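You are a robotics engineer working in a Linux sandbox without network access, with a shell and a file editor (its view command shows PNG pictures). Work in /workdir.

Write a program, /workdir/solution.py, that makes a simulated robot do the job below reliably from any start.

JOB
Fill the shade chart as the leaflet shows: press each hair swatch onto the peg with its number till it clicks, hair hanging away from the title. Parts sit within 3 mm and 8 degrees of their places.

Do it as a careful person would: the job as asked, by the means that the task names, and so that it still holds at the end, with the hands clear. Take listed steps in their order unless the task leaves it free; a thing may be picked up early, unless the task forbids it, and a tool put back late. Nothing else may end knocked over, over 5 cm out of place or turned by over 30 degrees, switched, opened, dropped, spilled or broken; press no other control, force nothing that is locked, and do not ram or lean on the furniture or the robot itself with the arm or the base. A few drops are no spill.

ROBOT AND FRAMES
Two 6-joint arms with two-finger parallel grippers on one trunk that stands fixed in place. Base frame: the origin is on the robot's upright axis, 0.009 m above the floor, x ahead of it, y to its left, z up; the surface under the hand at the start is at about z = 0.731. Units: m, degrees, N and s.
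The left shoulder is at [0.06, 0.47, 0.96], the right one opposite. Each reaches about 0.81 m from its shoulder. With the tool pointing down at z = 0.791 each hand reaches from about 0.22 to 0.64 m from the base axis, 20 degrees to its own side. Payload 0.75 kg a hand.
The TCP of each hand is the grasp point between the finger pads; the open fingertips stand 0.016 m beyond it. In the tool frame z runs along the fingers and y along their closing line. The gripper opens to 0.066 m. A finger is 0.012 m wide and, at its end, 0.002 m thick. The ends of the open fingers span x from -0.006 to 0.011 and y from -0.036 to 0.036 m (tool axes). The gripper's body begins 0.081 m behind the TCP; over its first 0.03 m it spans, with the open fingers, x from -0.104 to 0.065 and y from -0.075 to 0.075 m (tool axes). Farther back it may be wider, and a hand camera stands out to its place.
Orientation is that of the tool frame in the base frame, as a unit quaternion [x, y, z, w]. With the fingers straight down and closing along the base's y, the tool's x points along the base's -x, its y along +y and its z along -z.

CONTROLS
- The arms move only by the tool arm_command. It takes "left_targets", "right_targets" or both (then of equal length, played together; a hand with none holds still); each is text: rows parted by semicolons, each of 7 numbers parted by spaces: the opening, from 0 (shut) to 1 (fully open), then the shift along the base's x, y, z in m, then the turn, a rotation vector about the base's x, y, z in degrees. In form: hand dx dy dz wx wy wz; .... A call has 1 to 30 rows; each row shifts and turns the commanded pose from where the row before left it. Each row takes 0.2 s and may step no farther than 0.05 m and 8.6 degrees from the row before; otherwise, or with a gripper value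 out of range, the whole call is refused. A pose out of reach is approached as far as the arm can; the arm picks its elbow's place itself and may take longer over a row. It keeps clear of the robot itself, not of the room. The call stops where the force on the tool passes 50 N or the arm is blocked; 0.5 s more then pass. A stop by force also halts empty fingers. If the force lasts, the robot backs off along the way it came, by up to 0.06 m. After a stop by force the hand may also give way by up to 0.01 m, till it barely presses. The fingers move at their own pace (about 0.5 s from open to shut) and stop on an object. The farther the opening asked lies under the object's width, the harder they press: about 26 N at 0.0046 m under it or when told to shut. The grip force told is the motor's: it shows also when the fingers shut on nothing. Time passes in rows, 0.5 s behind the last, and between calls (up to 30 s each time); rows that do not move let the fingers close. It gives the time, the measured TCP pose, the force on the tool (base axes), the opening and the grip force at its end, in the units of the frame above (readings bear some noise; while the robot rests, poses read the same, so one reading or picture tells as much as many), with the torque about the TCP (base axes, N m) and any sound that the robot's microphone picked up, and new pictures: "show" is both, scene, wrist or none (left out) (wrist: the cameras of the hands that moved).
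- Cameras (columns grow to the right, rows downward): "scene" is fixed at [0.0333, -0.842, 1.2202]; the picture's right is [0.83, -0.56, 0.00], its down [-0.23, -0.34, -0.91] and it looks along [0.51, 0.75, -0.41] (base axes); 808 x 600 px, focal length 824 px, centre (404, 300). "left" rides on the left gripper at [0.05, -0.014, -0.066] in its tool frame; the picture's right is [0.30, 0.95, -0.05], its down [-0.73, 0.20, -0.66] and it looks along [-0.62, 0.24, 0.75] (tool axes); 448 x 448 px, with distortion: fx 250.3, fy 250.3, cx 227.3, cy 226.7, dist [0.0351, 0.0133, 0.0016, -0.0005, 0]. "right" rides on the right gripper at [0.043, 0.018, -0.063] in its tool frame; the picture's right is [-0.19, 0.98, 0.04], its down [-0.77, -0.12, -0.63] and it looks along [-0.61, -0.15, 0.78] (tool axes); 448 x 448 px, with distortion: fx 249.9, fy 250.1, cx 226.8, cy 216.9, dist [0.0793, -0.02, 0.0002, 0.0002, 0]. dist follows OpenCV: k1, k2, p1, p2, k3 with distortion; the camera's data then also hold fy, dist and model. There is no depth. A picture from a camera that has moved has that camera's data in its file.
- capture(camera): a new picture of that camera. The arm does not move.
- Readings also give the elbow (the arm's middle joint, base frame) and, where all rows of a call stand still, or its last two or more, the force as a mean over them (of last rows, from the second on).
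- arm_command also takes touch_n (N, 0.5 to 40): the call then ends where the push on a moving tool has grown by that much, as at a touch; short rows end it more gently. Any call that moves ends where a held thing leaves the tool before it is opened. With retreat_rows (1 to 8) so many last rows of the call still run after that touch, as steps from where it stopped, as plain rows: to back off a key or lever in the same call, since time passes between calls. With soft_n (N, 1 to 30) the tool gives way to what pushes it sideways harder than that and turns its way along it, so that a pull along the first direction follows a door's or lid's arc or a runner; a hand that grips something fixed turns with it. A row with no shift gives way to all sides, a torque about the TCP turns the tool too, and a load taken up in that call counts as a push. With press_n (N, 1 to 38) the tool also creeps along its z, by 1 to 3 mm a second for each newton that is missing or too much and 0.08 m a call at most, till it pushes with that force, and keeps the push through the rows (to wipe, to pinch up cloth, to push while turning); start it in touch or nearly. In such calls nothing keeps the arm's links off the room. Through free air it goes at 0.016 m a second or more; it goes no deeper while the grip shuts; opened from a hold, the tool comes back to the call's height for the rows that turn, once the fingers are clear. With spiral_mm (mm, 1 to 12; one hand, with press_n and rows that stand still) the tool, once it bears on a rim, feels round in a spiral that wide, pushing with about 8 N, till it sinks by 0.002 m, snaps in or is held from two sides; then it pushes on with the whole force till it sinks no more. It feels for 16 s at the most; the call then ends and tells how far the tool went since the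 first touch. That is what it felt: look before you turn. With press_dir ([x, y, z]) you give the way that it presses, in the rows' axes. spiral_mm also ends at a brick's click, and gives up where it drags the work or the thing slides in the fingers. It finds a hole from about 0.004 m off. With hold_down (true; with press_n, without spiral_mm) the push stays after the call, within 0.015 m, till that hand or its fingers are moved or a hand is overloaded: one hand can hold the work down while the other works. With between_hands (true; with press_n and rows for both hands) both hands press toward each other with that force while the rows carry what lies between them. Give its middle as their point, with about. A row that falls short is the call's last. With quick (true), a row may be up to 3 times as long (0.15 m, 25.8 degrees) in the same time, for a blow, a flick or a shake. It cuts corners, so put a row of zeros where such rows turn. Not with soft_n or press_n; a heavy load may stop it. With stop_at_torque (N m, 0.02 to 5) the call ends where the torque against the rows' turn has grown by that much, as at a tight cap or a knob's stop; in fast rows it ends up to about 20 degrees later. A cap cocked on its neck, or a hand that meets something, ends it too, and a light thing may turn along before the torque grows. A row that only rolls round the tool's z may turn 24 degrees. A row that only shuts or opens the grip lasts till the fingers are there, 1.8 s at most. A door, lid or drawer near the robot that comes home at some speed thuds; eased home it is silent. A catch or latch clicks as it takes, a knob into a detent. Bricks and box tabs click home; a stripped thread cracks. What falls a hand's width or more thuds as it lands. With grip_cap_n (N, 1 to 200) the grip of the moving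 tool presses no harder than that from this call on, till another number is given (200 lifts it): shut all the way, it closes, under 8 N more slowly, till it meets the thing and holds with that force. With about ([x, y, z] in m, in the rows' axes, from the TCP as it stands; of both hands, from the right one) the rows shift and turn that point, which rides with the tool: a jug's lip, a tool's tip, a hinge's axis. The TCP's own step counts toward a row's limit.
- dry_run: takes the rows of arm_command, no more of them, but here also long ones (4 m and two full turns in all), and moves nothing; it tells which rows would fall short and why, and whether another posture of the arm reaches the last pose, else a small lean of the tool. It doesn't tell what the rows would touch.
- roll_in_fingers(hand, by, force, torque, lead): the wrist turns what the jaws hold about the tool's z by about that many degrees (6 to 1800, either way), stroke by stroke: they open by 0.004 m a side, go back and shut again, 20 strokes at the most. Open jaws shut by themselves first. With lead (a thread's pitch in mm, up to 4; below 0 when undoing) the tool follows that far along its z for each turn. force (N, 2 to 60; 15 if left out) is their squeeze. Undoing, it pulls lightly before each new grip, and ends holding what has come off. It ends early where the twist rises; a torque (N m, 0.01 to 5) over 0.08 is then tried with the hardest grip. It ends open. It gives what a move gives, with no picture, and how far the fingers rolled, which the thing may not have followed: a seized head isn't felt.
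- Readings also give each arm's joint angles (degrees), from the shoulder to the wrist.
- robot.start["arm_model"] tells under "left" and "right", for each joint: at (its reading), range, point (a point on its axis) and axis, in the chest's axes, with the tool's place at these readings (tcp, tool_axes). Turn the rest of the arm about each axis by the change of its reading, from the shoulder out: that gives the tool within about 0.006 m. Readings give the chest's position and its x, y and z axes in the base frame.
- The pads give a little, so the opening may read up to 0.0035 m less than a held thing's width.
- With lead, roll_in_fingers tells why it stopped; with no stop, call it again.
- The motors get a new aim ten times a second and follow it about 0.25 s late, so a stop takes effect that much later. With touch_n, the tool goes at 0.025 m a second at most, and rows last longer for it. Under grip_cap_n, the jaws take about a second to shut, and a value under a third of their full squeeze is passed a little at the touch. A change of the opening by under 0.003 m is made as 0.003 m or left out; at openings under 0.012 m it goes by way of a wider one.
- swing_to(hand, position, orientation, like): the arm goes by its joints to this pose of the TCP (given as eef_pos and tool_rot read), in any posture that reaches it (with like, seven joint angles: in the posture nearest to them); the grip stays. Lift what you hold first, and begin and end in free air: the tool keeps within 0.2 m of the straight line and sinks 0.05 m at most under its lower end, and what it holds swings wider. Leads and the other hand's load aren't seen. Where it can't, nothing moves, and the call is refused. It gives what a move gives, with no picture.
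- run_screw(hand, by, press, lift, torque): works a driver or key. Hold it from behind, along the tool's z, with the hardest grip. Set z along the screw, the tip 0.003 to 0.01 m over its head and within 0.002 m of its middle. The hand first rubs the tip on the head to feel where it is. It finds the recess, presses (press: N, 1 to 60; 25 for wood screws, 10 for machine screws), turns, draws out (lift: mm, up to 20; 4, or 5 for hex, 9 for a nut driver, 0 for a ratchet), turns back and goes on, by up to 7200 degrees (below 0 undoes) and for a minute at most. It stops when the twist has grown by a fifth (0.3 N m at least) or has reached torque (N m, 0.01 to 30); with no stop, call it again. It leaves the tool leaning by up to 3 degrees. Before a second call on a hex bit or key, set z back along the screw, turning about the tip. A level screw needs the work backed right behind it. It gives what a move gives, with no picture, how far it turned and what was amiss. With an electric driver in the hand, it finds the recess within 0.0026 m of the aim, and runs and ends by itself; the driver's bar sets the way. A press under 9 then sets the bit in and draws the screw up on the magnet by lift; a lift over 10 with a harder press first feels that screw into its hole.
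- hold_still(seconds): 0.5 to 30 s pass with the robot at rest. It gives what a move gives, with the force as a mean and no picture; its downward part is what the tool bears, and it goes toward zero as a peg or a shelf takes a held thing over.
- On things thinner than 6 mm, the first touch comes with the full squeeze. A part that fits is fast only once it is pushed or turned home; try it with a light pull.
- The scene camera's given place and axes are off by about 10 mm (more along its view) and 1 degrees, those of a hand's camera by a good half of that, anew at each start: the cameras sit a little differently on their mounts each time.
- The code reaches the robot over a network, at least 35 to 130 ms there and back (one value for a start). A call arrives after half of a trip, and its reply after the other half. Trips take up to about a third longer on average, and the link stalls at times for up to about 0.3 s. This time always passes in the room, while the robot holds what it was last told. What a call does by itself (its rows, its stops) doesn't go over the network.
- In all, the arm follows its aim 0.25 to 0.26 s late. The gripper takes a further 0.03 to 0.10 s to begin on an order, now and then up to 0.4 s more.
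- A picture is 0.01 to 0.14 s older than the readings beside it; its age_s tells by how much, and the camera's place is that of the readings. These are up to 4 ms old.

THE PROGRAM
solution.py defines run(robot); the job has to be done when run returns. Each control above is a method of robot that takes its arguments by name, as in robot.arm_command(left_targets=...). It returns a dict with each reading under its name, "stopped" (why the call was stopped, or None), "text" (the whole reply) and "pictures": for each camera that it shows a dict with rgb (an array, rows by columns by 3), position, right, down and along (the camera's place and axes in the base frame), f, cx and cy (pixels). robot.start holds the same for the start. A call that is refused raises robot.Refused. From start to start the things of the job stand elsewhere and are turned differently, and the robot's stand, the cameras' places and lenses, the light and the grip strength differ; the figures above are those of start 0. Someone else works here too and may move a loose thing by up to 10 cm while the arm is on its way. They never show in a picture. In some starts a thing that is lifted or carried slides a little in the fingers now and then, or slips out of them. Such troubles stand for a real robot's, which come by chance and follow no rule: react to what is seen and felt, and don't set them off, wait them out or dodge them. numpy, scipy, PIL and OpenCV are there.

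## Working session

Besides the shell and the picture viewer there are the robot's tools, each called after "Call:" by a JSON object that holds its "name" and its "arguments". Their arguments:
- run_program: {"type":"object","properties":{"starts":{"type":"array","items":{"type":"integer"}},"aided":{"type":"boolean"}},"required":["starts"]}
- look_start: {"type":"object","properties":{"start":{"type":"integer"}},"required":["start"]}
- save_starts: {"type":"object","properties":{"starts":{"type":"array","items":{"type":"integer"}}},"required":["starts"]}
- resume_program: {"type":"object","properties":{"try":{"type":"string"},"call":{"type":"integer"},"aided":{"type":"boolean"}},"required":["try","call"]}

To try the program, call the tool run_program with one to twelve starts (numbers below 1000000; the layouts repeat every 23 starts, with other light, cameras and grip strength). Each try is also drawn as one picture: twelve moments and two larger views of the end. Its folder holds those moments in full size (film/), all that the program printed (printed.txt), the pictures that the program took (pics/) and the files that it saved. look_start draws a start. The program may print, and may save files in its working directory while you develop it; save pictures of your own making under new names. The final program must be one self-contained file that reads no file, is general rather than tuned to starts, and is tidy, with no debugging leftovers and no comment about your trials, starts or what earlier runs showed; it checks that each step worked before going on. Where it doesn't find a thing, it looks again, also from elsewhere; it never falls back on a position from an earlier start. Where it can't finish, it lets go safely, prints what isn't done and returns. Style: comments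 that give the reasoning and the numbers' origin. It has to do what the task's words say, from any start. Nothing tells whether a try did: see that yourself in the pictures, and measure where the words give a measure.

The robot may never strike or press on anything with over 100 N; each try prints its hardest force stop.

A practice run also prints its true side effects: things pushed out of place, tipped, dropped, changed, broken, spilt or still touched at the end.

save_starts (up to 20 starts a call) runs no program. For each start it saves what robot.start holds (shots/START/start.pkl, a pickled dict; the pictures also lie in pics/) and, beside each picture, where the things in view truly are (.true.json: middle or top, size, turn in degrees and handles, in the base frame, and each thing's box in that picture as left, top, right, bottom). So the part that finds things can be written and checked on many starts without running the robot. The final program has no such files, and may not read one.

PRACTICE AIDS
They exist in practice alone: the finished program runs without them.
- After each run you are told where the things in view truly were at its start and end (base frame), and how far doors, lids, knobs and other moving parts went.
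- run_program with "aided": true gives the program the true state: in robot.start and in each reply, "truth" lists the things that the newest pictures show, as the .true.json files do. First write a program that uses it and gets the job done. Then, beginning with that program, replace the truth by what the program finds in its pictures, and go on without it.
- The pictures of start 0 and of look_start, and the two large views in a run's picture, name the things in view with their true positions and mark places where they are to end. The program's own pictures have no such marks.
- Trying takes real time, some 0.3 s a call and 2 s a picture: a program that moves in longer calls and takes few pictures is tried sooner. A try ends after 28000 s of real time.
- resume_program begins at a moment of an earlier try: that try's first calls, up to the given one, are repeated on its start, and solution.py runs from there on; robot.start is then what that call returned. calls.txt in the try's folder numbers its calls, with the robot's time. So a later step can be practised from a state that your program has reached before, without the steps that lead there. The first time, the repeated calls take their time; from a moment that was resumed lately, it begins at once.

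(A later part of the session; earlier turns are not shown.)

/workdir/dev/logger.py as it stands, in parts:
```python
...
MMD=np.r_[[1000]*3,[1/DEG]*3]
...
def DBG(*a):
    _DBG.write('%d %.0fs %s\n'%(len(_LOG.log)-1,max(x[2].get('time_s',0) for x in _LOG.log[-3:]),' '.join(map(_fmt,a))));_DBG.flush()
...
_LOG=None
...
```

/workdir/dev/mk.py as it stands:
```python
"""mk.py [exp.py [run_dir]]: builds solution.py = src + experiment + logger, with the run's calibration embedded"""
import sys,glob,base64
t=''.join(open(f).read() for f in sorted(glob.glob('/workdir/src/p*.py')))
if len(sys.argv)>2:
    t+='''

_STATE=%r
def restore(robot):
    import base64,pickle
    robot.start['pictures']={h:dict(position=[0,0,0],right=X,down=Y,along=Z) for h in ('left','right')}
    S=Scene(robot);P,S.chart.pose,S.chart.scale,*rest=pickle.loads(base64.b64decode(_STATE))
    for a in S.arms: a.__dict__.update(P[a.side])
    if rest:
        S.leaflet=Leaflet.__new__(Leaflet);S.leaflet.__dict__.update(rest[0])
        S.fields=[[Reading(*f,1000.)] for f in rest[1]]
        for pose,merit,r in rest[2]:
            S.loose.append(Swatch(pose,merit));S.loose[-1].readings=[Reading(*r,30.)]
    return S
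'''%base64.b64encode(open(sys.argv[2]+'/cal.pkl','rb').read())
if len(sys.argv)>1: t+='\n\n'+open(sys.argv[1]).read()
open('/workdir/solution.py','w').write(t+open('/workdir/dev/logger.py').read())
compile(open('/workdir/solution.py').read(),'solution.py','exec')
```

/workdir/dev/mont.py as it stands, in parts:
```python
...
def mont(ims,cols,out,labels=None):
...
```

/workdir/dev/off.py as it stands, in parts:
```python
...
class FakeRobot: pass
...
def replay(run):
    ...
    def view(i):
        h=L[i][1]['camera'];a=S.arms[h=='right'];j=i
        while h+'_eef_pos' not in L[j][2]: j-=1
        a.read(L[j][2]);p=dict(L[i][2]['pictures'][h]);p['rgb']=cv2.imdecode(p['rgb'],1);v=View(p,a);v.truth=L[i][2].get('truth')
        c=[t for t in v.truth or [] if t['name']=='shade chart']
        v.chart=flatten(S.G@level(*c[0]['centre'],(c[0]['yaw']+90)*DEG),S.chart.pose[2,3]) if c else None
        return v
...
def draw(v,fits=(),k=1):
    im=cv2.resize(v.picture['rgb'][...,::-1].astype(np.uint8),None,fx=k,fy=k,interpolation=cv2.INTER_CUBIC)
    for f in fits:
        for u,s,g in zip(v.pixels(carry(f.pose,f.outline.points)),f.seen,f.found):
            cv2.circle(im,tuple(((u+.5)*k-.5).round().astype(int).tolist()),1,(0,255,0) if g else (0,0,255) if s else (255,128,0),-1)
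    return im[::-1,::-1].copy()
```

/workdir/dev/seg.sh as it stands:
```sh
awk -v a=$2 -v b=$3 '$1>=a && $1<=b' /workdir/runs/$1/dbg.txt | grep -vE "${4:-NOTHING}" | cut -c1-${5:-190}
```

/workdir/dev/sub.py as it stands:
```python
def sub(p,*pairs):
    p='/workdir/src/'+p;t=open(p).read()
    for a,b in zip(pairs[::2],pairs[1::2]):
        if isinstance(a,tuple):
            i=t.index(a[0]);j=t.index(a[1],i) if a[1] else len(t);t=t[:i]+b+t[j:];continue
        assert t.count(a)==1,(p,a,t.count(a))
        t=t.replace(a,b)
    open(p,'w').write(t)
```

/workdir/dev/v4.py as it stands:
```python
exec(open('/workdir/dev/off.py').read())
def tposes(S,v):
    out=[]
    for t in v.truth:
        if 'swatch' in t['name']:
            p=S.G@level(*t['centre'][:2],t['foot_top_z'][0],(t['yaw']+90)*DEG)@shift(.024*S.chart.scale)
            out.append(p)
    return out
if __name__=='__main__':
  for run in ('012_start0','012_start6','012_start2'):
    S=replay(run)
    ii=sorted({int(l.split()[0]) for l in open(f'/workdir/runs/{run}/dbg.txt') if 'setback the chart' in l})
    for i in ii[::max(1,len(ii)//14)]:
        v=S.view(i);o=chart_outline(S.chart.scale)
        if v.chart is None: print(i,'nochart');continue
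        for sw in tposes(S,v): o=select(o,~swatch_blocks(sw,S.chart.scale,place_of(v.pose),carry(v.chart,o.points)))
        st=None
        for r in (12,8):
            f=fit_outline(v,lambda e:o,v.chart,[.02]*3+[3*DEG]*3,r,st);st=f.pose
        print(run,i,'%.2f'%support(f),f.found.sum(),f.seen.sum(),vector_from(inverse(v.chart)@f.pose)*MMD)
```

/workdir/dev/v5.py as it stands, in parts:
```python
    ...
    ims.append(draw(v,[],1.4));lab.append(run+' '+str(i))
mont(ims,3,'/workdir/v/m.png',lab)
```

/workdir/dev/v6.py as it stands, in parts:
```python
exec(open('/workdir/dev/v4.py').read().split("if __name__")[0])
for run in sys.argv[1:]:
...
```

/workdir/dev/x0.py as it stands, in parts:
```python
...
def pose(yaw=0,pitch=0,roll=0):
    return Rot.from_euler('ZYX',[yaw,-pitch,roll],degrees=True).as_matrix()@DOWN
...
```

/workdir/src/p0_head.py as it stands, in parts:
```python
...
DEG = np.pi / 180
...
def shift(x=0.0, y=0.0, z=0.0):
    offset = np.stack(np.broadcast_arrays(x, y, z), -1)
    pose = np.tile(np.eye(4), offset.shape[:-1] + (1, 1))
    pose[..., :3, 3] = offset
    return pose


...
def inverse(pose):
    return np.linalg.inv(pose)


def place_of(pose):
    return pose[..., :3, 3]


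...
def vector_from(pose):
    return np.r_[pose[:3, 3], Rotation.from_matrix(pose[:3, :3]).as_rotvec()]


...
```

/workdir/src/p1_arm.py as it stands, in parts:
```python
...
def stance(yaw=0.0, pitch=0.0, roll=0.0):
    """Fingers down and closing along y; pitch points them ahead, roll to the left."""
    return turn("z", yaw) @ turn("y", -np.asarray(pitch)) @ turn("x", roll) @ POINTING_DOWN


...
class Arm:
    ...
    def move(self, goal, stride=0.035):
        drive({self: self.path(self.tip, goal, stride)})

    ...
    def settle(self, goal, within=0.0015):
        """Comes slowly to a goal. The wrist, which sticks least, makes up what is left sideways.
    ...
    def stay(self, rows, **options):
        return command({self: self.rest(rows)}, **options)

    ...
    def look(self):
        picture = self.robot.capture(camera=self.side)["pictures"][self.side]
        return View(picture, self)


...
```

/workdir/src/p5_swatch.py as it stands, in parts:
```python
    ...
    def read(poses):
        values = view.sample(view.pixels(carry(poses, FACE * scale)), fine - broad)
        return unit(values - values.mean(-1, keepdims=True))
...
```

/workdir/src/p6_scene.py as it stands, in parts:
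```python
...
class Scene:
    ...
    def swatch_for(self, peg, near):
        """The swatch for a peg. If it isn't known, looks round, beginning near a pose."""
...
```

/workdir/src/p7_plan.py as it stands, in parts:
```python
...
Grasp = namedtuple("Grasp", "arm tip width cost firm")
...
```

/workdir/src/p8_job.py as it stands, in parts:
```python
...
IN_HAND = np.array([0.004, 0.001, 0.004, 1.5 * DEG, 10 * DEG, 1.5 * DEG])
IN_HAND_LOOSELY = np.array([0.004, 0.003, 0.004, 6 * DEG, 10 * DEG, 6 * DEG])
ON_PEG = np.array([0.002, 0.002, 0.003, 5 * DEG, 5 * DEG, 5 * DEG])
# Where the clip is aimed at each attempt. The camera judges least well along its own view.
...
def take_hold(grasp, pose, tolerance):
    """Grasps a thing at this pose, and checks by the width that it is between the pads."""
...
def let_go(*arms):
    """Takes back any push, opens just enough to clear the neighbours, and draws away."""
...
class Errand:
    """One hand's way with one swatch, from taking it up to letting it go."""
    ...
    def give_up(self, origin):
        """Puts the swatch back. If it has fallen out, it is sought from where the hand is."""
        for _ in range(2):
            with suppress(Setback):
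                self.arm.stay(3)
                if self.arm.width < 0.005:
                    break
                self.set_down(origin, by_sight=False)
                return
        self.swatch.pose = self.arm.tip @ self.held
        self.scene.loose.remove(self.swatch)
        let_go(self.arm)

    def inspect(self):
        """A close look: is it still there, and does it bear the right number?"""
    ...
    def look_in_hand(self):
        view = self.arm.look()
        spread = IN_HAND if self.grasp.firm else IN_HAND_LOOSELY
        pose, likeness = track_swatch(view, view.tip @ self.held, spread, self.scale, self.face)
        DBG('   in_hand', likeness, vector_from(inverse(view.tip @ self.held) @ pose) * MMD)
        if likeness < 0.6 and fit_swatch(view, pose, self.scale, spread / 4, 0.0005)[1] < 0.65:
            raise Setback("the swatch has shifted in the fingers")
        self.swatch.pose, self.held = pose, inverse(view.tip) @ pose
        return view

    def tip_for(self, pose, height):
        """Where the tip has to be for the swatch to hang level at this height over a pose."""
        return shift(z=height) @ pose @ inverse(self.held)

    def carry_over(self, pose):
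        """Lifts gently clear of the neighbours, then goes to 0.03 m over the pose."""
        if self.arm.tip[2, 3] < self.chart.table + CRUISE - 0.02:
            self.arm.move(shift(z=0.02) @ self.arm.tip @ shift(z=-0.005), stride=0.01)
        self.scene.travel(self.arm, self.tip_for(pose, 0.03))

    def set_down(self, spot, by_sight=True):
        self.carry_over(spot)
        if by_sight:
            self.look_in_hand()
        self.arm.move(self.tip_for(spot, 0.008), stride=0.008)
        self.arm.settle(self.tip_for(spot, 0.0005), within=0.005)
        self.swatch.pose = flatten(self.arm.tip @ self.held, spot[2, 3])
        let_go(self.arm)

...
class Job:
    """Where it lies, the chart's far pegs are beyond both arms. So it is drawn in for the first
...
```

View /workdir/runs/016_start11/film.png

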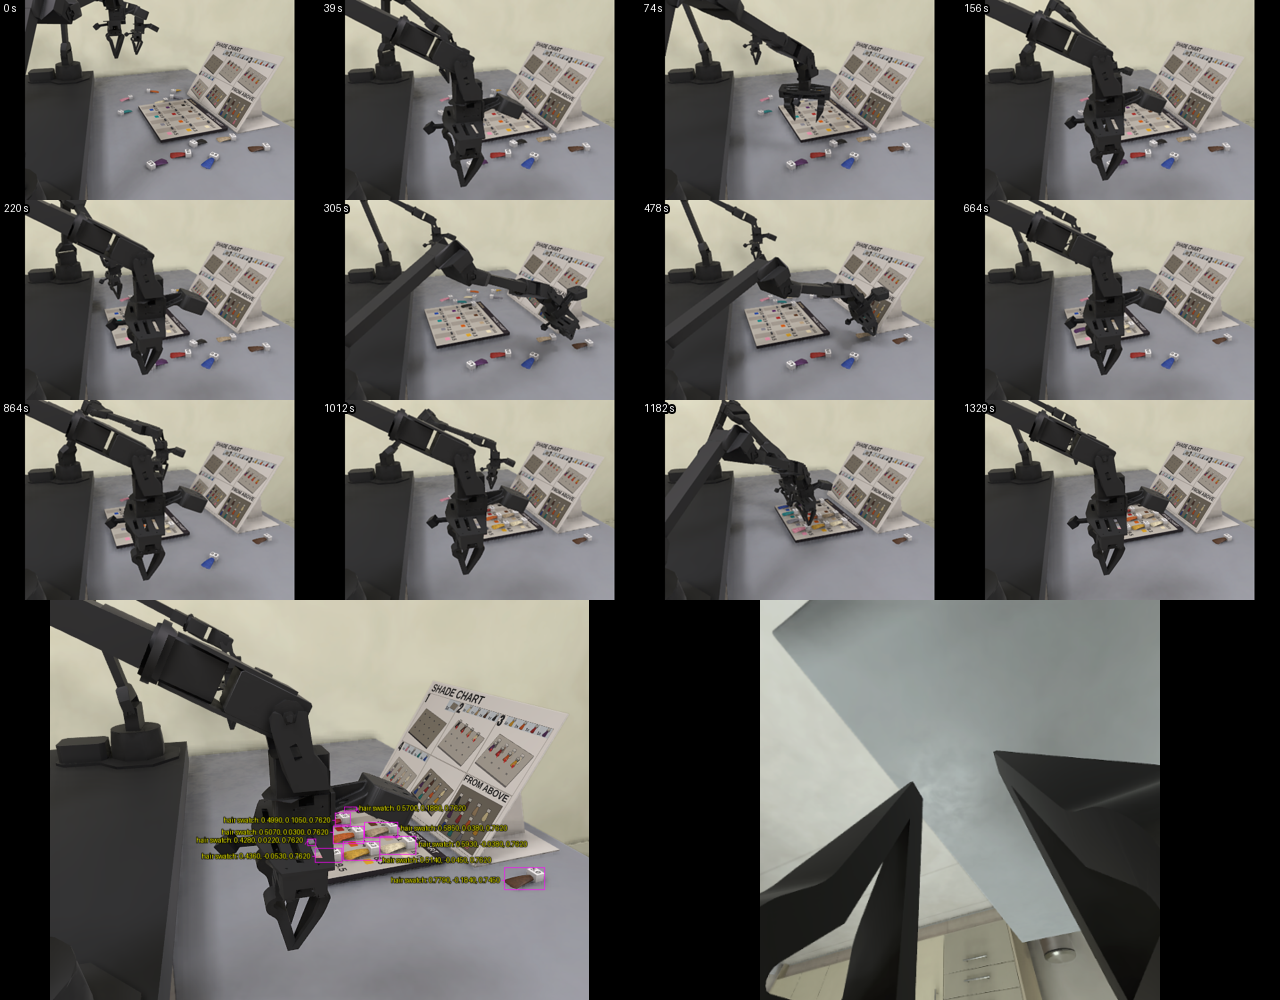

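```bash
cd /workdir && bash dev/seg.sh 016_start11 147 225 "approach"; cat > dev/v7.py <<'E'
exec(open('/workdir/dev/v4.py').read().split("if __name__")[0])
S=replay(sys.argv[1]);ims=[];lab=[]
for a in sys.argv[2:]:
    lo,hi=map(int,(a+'-'+a).split('-')[:2])
    for i in S.caps:
        if lo<=i<=hi: ims.append(draw(S.view(i),[],1));lab.append(str(i))
mont(ims,4,'/workdir/v/m.png',lab)
E
python3 dev/v7.py 016_start11 147-223
```

```text
147 284s    chart [-0.  -0.2  0.   0.4 -0.1  0.1]
147 284s    seated 0.994 [ 0.1 -0.2  0.1  0.2 -0.1  0.2]
147 284s PLAN 1 R(15,35,hair-44) <751 -235 737 -10d> <550 -360 737 60d>
150 293s    inspect 1.44 [-0.3  0.6  0.   0.   0.   0.1]
152 297s    settle 2 [ 0.9 -0.3  0.6]
154 299s    settle 2 [1.2 0.7 1.5]
155 301s    grip 0 0
157 303s    grip 13 13
158 305s SETBACK 1 the fingers did not close on it
166 323s    chart [-0.4  0.3  0.   0.3 -0.1 -0.1]
166 323s PLAN 1 R(30,35,hair-44) <751 -234 737 -10d> <550 -360 737 30d>
169 331s SETBACK 1 the swatch is not where it was
177 351s    chart [ 0.  -0.1 -0.   0.2 -0.2 -0.1]
177 351s PLAN 1 R(15,45,hair-43) <776 -215 737 -0d> <550 -360 737 60d>
180 358s    inspect 1.43 [-0.4 -0.1  0.   0.   0.  -0.3]
181 361s    settle 1 [ 1.1 -0.9  1.3]
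182 362s    settle 1 [-0.3 -0.   1.7]
183 364s    grip 0 29.5
186 368s    in_hand 0.421 [-2.5 -2.2  1.7 -3.8  7.9 -3.5]
186 368s    setback the swatch has shifted in the fingers
191 377s    settle 1 [-0.6 -0.8 -0.8]
193 379s    grip 42.3 42.3
194 381s SETBACK 1 the swatch has shifted in the fingers
202 399s    chart [ 0.2 -0.1  0.2  0.2 -0.2  0.1]
202 399s PLAN 1 R(30,45,hair-43) <775 -216 737 -1d> <550 -360 737 30d>
205 407s    inspect 1.36 [0.9 2.7 0.  0.  0.  3.6]
206 409s    settle 1 [ 0.3 -0.  -0.6]
207 411s    settle 1 [-0.1 -0.6  1.7]
208 412s    grip 0 0
210 414s    grip 13 13.2
211 416s SETBACK 1 the fingers did not close on it
219 434s    chart [ 0.1 -0.1 -0.2  0.2 -0.3 -0. ]
219 434s PLAN 1 R(15,45,hair-43) <776 -213 737 3d> <550 -360 737 60d>
222 442s SETBACK 1 the swatch is not where it was
```

View /workdir/v/m.png

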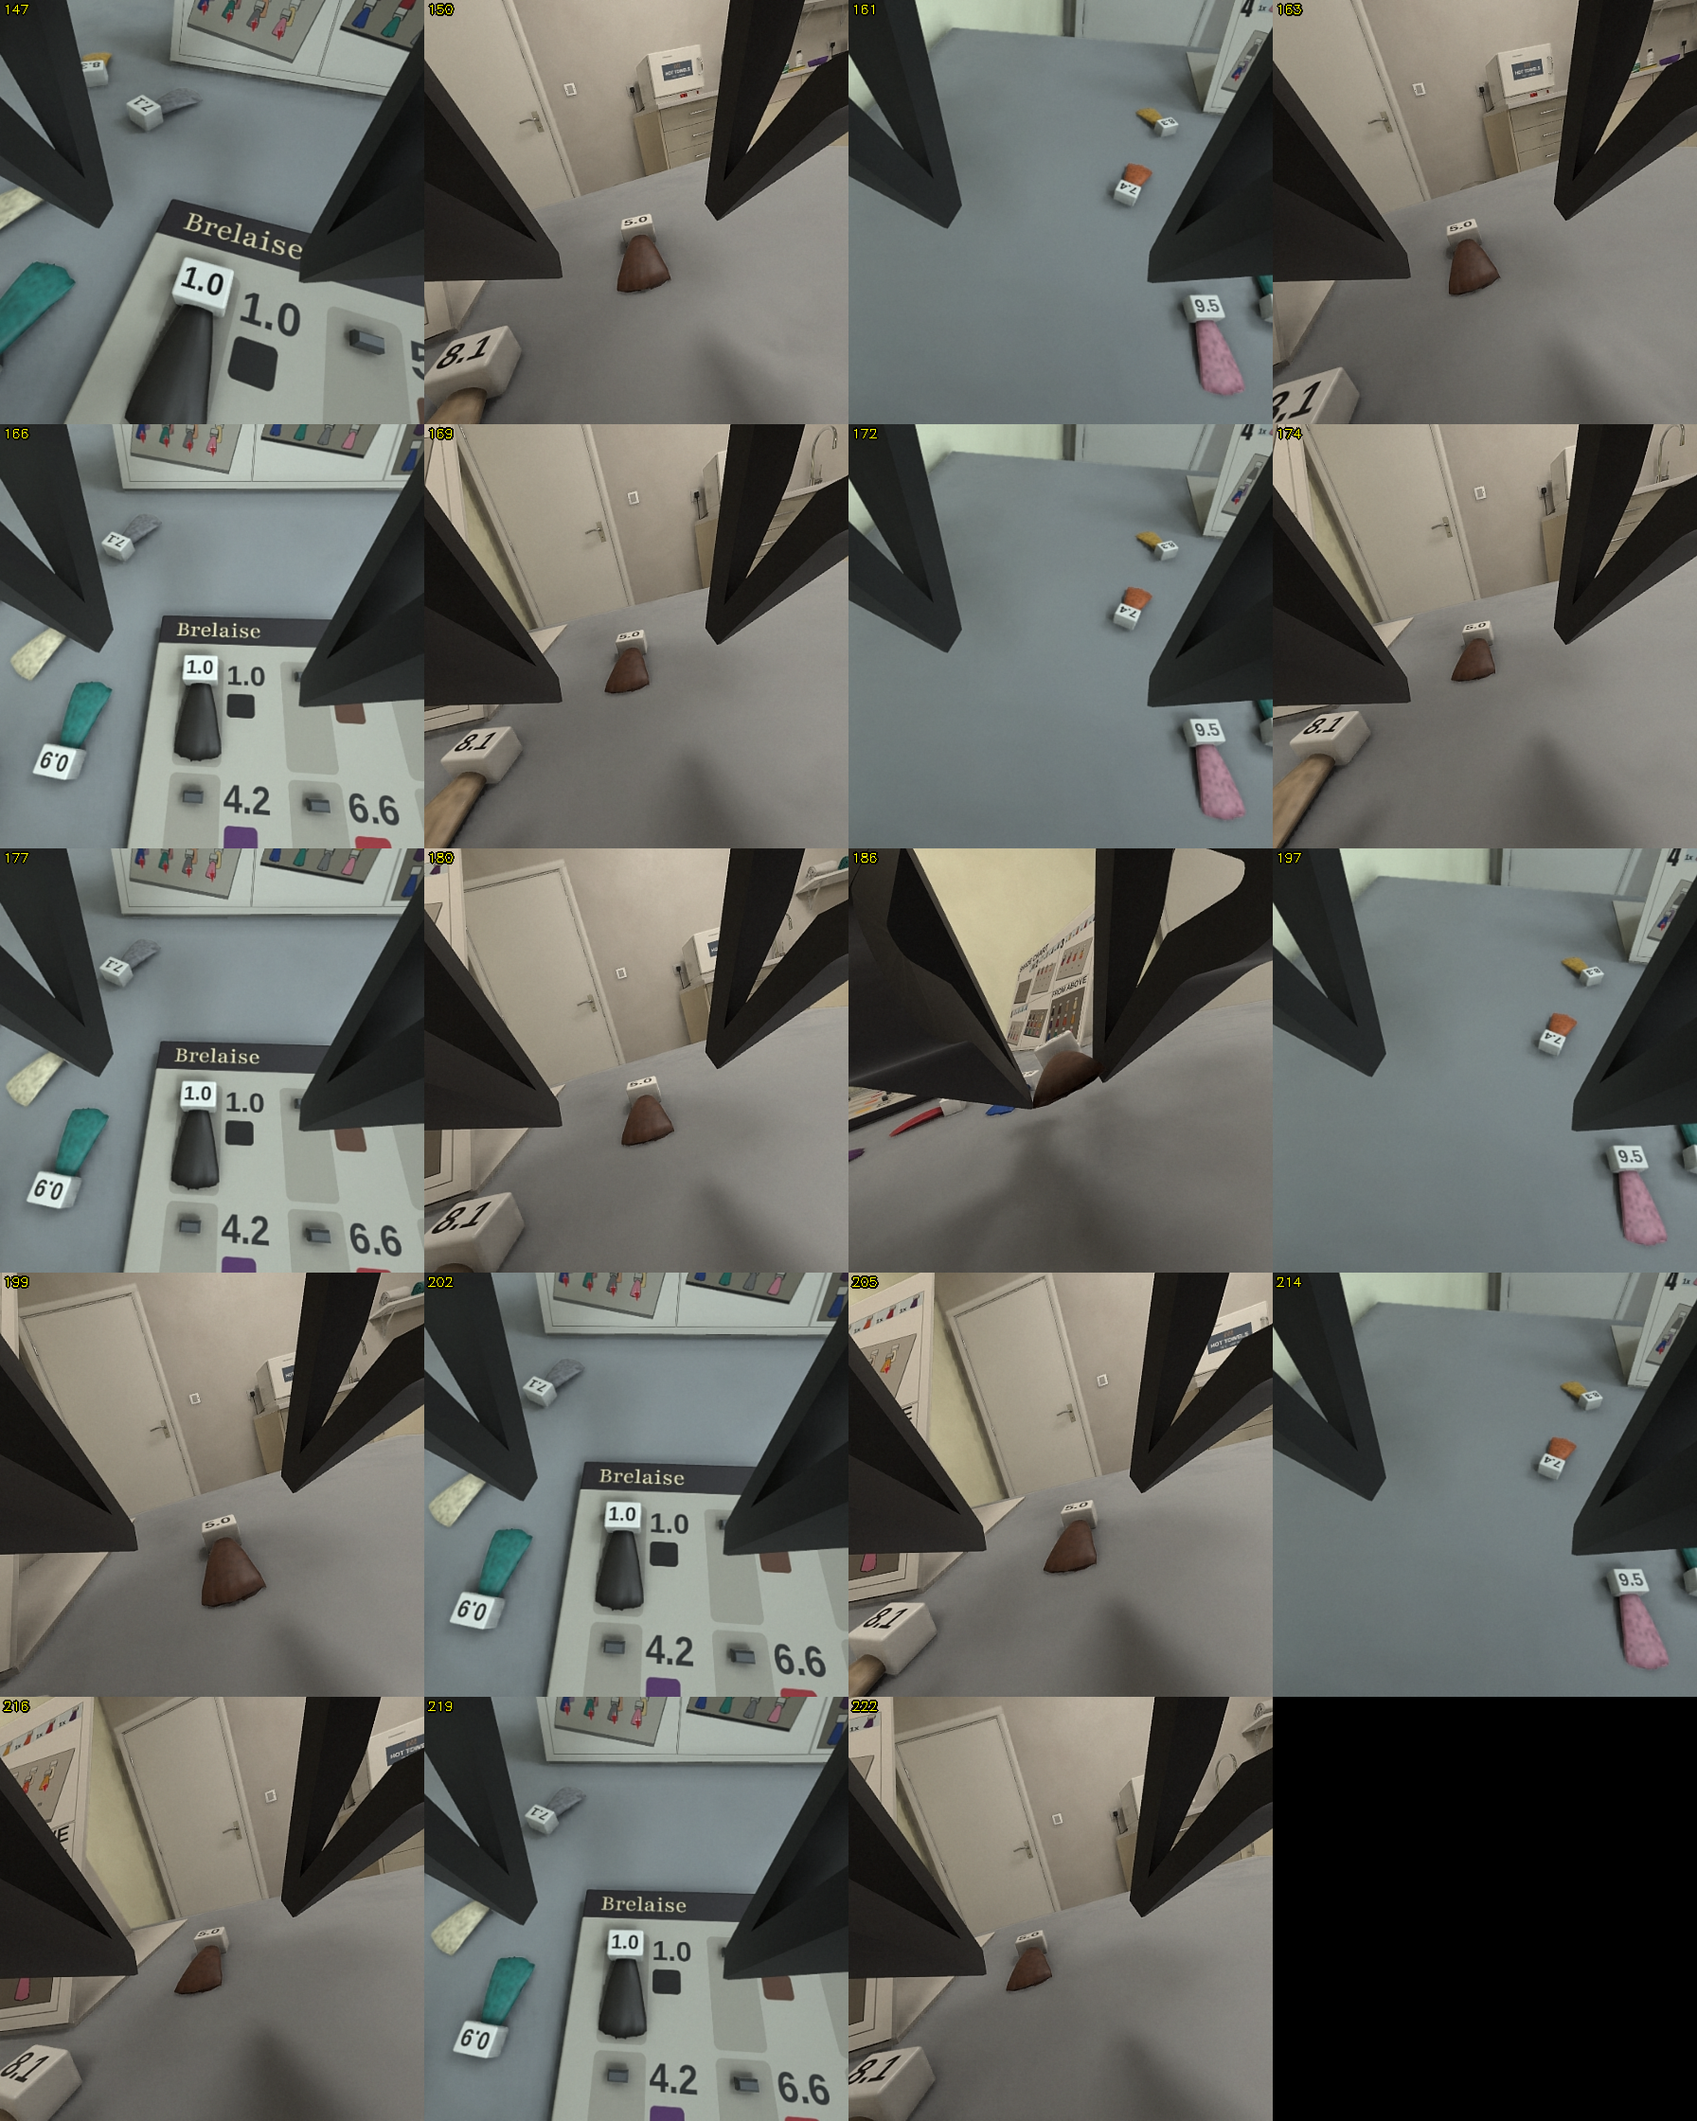

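```bash
cd /workdir && python3 - <<'E'
exec(open('dev/sub.py').read())
sub('p8_job.py',
'''IN_HAND_LOOSELY = np.array([0.004, 0.003, 0.004, 6 * DEG, 10 * DEG, 6 * DEG])
''','',
'self.set_down(origin, by_sight=False)','self.set_down(origin)',
'''        spread = IN_HAND if self.grasp.firm else IN_HAND_LOOSELY
''','',
'view.tip @ self.held, spread, self.scale','view.tip @ self.held, IN_HAND, self.scale',
'self.scale, spread / 4, 0.0005)','self.scale, IN_HAND / 4, 0.0005)',
'''    def set_down(self, spot, by_sight=True):
        self.carry_over(spot)
        if by_sight:
            self.look_in_hand()
        self.arm.move(self.tip_for(spot, 0.008), stride=0.008)
''','''    def set_down(self, spot):
        self.carry_over(spot)
''')
E
cat > dev/x4.py <<'E'
def run(robot):
    scene=restore(robot);job=Job(scene);chart=scene.chart;arm=scene.arms[0];s=chart.scale
    peg=3
    for x,turned,pitch,cap in [(-20,0,0,200),(-30,0,0,200),(-40,0,0,200),(-50,0,0,200),(-56,0,0,200),(-30,15,45,200),(-30,30,45,200),(-38,15,45,200),(-38,30,45,200),(-38,-30,40,200),(-30,-45,40,200),(-46,15,35,8),(-46,-30,45,8),(-52,0,45,8),(-46,15,35,200),(-46,-30,45,200),(-52,0,45,200)]:
        tip=shift(x/1000*s,0,.0065)@stance(turned*DEG,pitch*DEG)@shift(z=.005)
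        g=Grasp(arm,tip,.032/np.cos(turned*DEG),0,False)
        for _ in range(2):
          try:
            w=scene.swatch_for(peg,job.last_seen[peg].pose);e=Errand(scene,w,g,peg);p0=w.pose;e.inspect()
            DBG('MOVED',vector_from(inverse(p0)@w.pose)*MMD);break
          except Setback as err: DBG('SETBACK',err)
        try:
            arm.stay(1,grip_cap_n=cap)
            take_hold(g,w.pose,1);arm.stay(5);w0=arm.width;t=arm.tip
            arm.move(shift(z=.02)@t,.01);arm.look();w1=arm.width
            DBG('TEST',x,turned,pitch,cap,w0*1000,w1*1000,_LOG.log[-2][2]['left_finger_force'],(place_of(t)-place_of(w.pose@tip))*1000)
            arm.settle(t,.005)
        except Setback as err: DBG('SETBACK',err)
        arm.opening=.045;let_go(arm)
E
python3 dev/mk.py dev/x4.py runs/016_start11
```

```text
(no output)
```

Call:
{"name": "resume_program", "arguments": {"try": "016_start11", "call": 54}}

```text
start 11: the program ran to its end; ended at 4343 s after 1319 calls; force stops 6, the hardest at 66 N; side effects: none; picture: runs/017_start11/film.png
truly, at the start (base frame, m): hair swatch middle [0.55, -0.148, 0.745], turned 113.0 degrees; hair swatch middle [0.735, -0.23, 0.745], turned -100.0 degrees; hair swatch middle [0.657, -0.146, 0.745], turned -95.0 degrees; hair swatch middle [0.508, 0.255, 0.745], turned -77.0 degrees; hair swatch middle [0.382, -0.231, 0.745], turned 115.0 degrees; hair swatch middle [0.465, -0.204, 0.745], turned -101.0 degrees; hair swatch middle [0.498, 0.416, 0.745], turned 77.0 degrees; hair swatch middle [0.629, 0.397, 0.745], turned 125.0 degrees; hair swatch middle [0.545, -0.259, 0.745], turned -53.0 degrees; hair swatch middle [0.32, 0.175, 0.745], turned 123.0 degrees; hair swatch middle [0.6,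 0.295, 0.745], turned 71.0 degrees; hair swatch middle [0.34, 0.337, 0.745], turned -73.0 degrees; shade chart middle [0.539, 0.059, 0.749], turned -84.0 degrees
truly, at the end (base frame, m): hair swatch middle [0.55, -0.148, 0.745], turned 113.0 degrees; hair swatch middle [0.735, -0.23, 0.745], turned -100.0 degrees; hair swatch middle [0.657, -0.146, 0.745], turned -95.0 degrees; hair swatch middle [0.515, 0.238, 0.751], turned -157.0 degrees; hair swatch middle [0.382, -0.231, 0.745], turned 115.0 degrees; hair swatch middle [0.465, -0.204, 0.745], turned -101.0 degrees; hair swatch middle [0.498, 0.416, 0.745], turned 77.0 degrees; hair swatch middle [0.629, 0.397, 0.745], turned 125.0 degrees; hair swatch middle [0.545, -0.259, 0.745], turned -53.0 degrees; hair swatch middle [0.32, 0.175, 0.745], turned 123.0 degrees; hair swatch middle [0.6, 0.295, 0.745], turned 71.0 degrees; hair swatch middle [0.34, 0.337, 0.745], turned -73.0 degrees; shade chart middle [0.543, 0.053, 0.749], turned -85.0 degrees; chart leaflet middle [0.795, 0.116, 0.879], turned -84.0 degrees
```

```bash
cd /workdir; grep -E "TEST|MOVED|heard|SETB|STOP|seated" runs/017_start11/dbg.txt
```

```text
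3 81s MOVED [-0.5  0.2  0.   0.   0.   0.3]
11 91s TEST -20 0 0 200 21.6 21.6 31.3 [ 1.2 -1.9 -0.2]
17 98s MOVED [ 0.1 -2.5  0.   0.   0.   0.3]
25 108s TEST -30 0 0 200 25.3 25.3 30.9 [ 1.4 -1.4 -0. ]
31 116s MOVED [-0.3 -0.   0.   0.   0.   1.1]
36 122s STOP stopped in row 1 (left hand): the force on the tool passed its limit at 50 N (the readings are from after the stop); the commanded pose is now the measured one
39 125s TEST -40 0 0 200 23.9 5.2 31.3 [1.5 0.6 3.6]
41 128s STOP stopped in row 5 (left hand): the force on the tool passed its limit at 50 N (the readings are from after the stop); the commanded pose is now the measured one
41 128s SETBACK stopped in row 5 (left hand): the force on the tool passed its limit at 50 N (the readings are from after the stop); the commanded pose is now the measured one
46 135s SETBACK the swatch is not where it was
62 194s SETBACK the swatch is not where it was
68 206s STOP stopped in row 5 (left hand): the force on the tool passed its limit at 50 N (the readings are from after the stop); the commanded pose is now the measured one
68 206s SETBACK stopped in row 5 (left hand): the force on the tool passed its limit at 50 N (the readings are from after the stop); the commanded pose is now the measured one
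93 287s SETBACK the swatch is not where it was
115 366s SETBACK the swatch is not where it was
117 374s STOP stopped in row 23 (left hand): the force on the tool passed its limit at 50 N (the readings are from after the stop); the commanded pose is now the measured one
117 374s SETBACK stopped in row 23 (left hand): the force on the tool passed its limit at 50 N (the readings are from after the stop); the commanded pose is now the measured one
142 457s SETBACK the swatch is not where it was
199 647s SETBACK its swatch is nowhere to be seen
214 700s SETBACK the fingers do not get down to it
255 837s SETBACK the swatch is not where it was
258 844s SETBACK the swatch is not where it was
271 861s SETBACK the fingers do not get down to it
277 872s SETBACK the swatch is not where it was
334 1076s SETBACK its swatch is nowhere to be seen
356 1110s SETBACK the fingers do not get down to it
417 1320s SETBACK its swatch is nowhere to be seen
454 1461s SETBACK the swatch is not where it was
467 1494s SETBACK the fingers do not get down to it
492 1590s SETBACK the swatch is not where it was
528 1728s SETBACK the swatch is not where it was
541 1748s SETBACK the fingers do not get down to it
601 1960s SETBACK its swatch is nowhere to be seen
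659 2164s SETBACK its swatch is nowhere to be seen
674 2195s SETBACK the fingers do not get down to it
714 2338s SETBACK the swatch is not where it was
715 2346s STOP stopped in row 4 (left hand): the force on the tool passed its limit at 66 N (the readings are from after the stop); the commanded pose is now the measured one
715 2346s SETBACK stopped in row 4 (left hand): the force on the tool passed its limit at 66 N (the readings are from after the stop); the commanded pose is now the measured one
718 2349s STOP stopped in row 1 (left hand): the force on the tool passed its limit at 50 N (the readings are from after the stop); the commanded pose is now the measured one
718 2349s SETBACK stopped in row 1 (left hand): the force on the tool passed its limit at 50 N (the readings are from after the stop); the commanded pose is now the measured one
778 2555s SETBACK its swatch is nowhere to be seen
815 2691s SETBACK the swatch is not where it was
828 2712s SETBACK the fingers do not get down to it
888 2922s SETBACK its swatch is nowhere to be seen
925 3059s SETBACK the swatch is not where it was
938 3090s SETBACK the fingers do not get down to it
998 3304s SETBACK its swatch is nowhere to be seen
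1056 3503s SETBACK its swatch is nowhere to be seen
1071 3542s SETBACK the fingers do not get down to it
1132 3734s SETBACK its swatch is nowhere to be seen
1190 3932s SETBACK its swatch is nowhere to be seen
1205 3964s SETBACK the fingers do not get down to it
1266 4168s SETBACK its swatch is nowhere to be seen
1303 4315s SETBACK the swatch is not where it was
1316 4340s SETBACK the fingers do not get down to it
```

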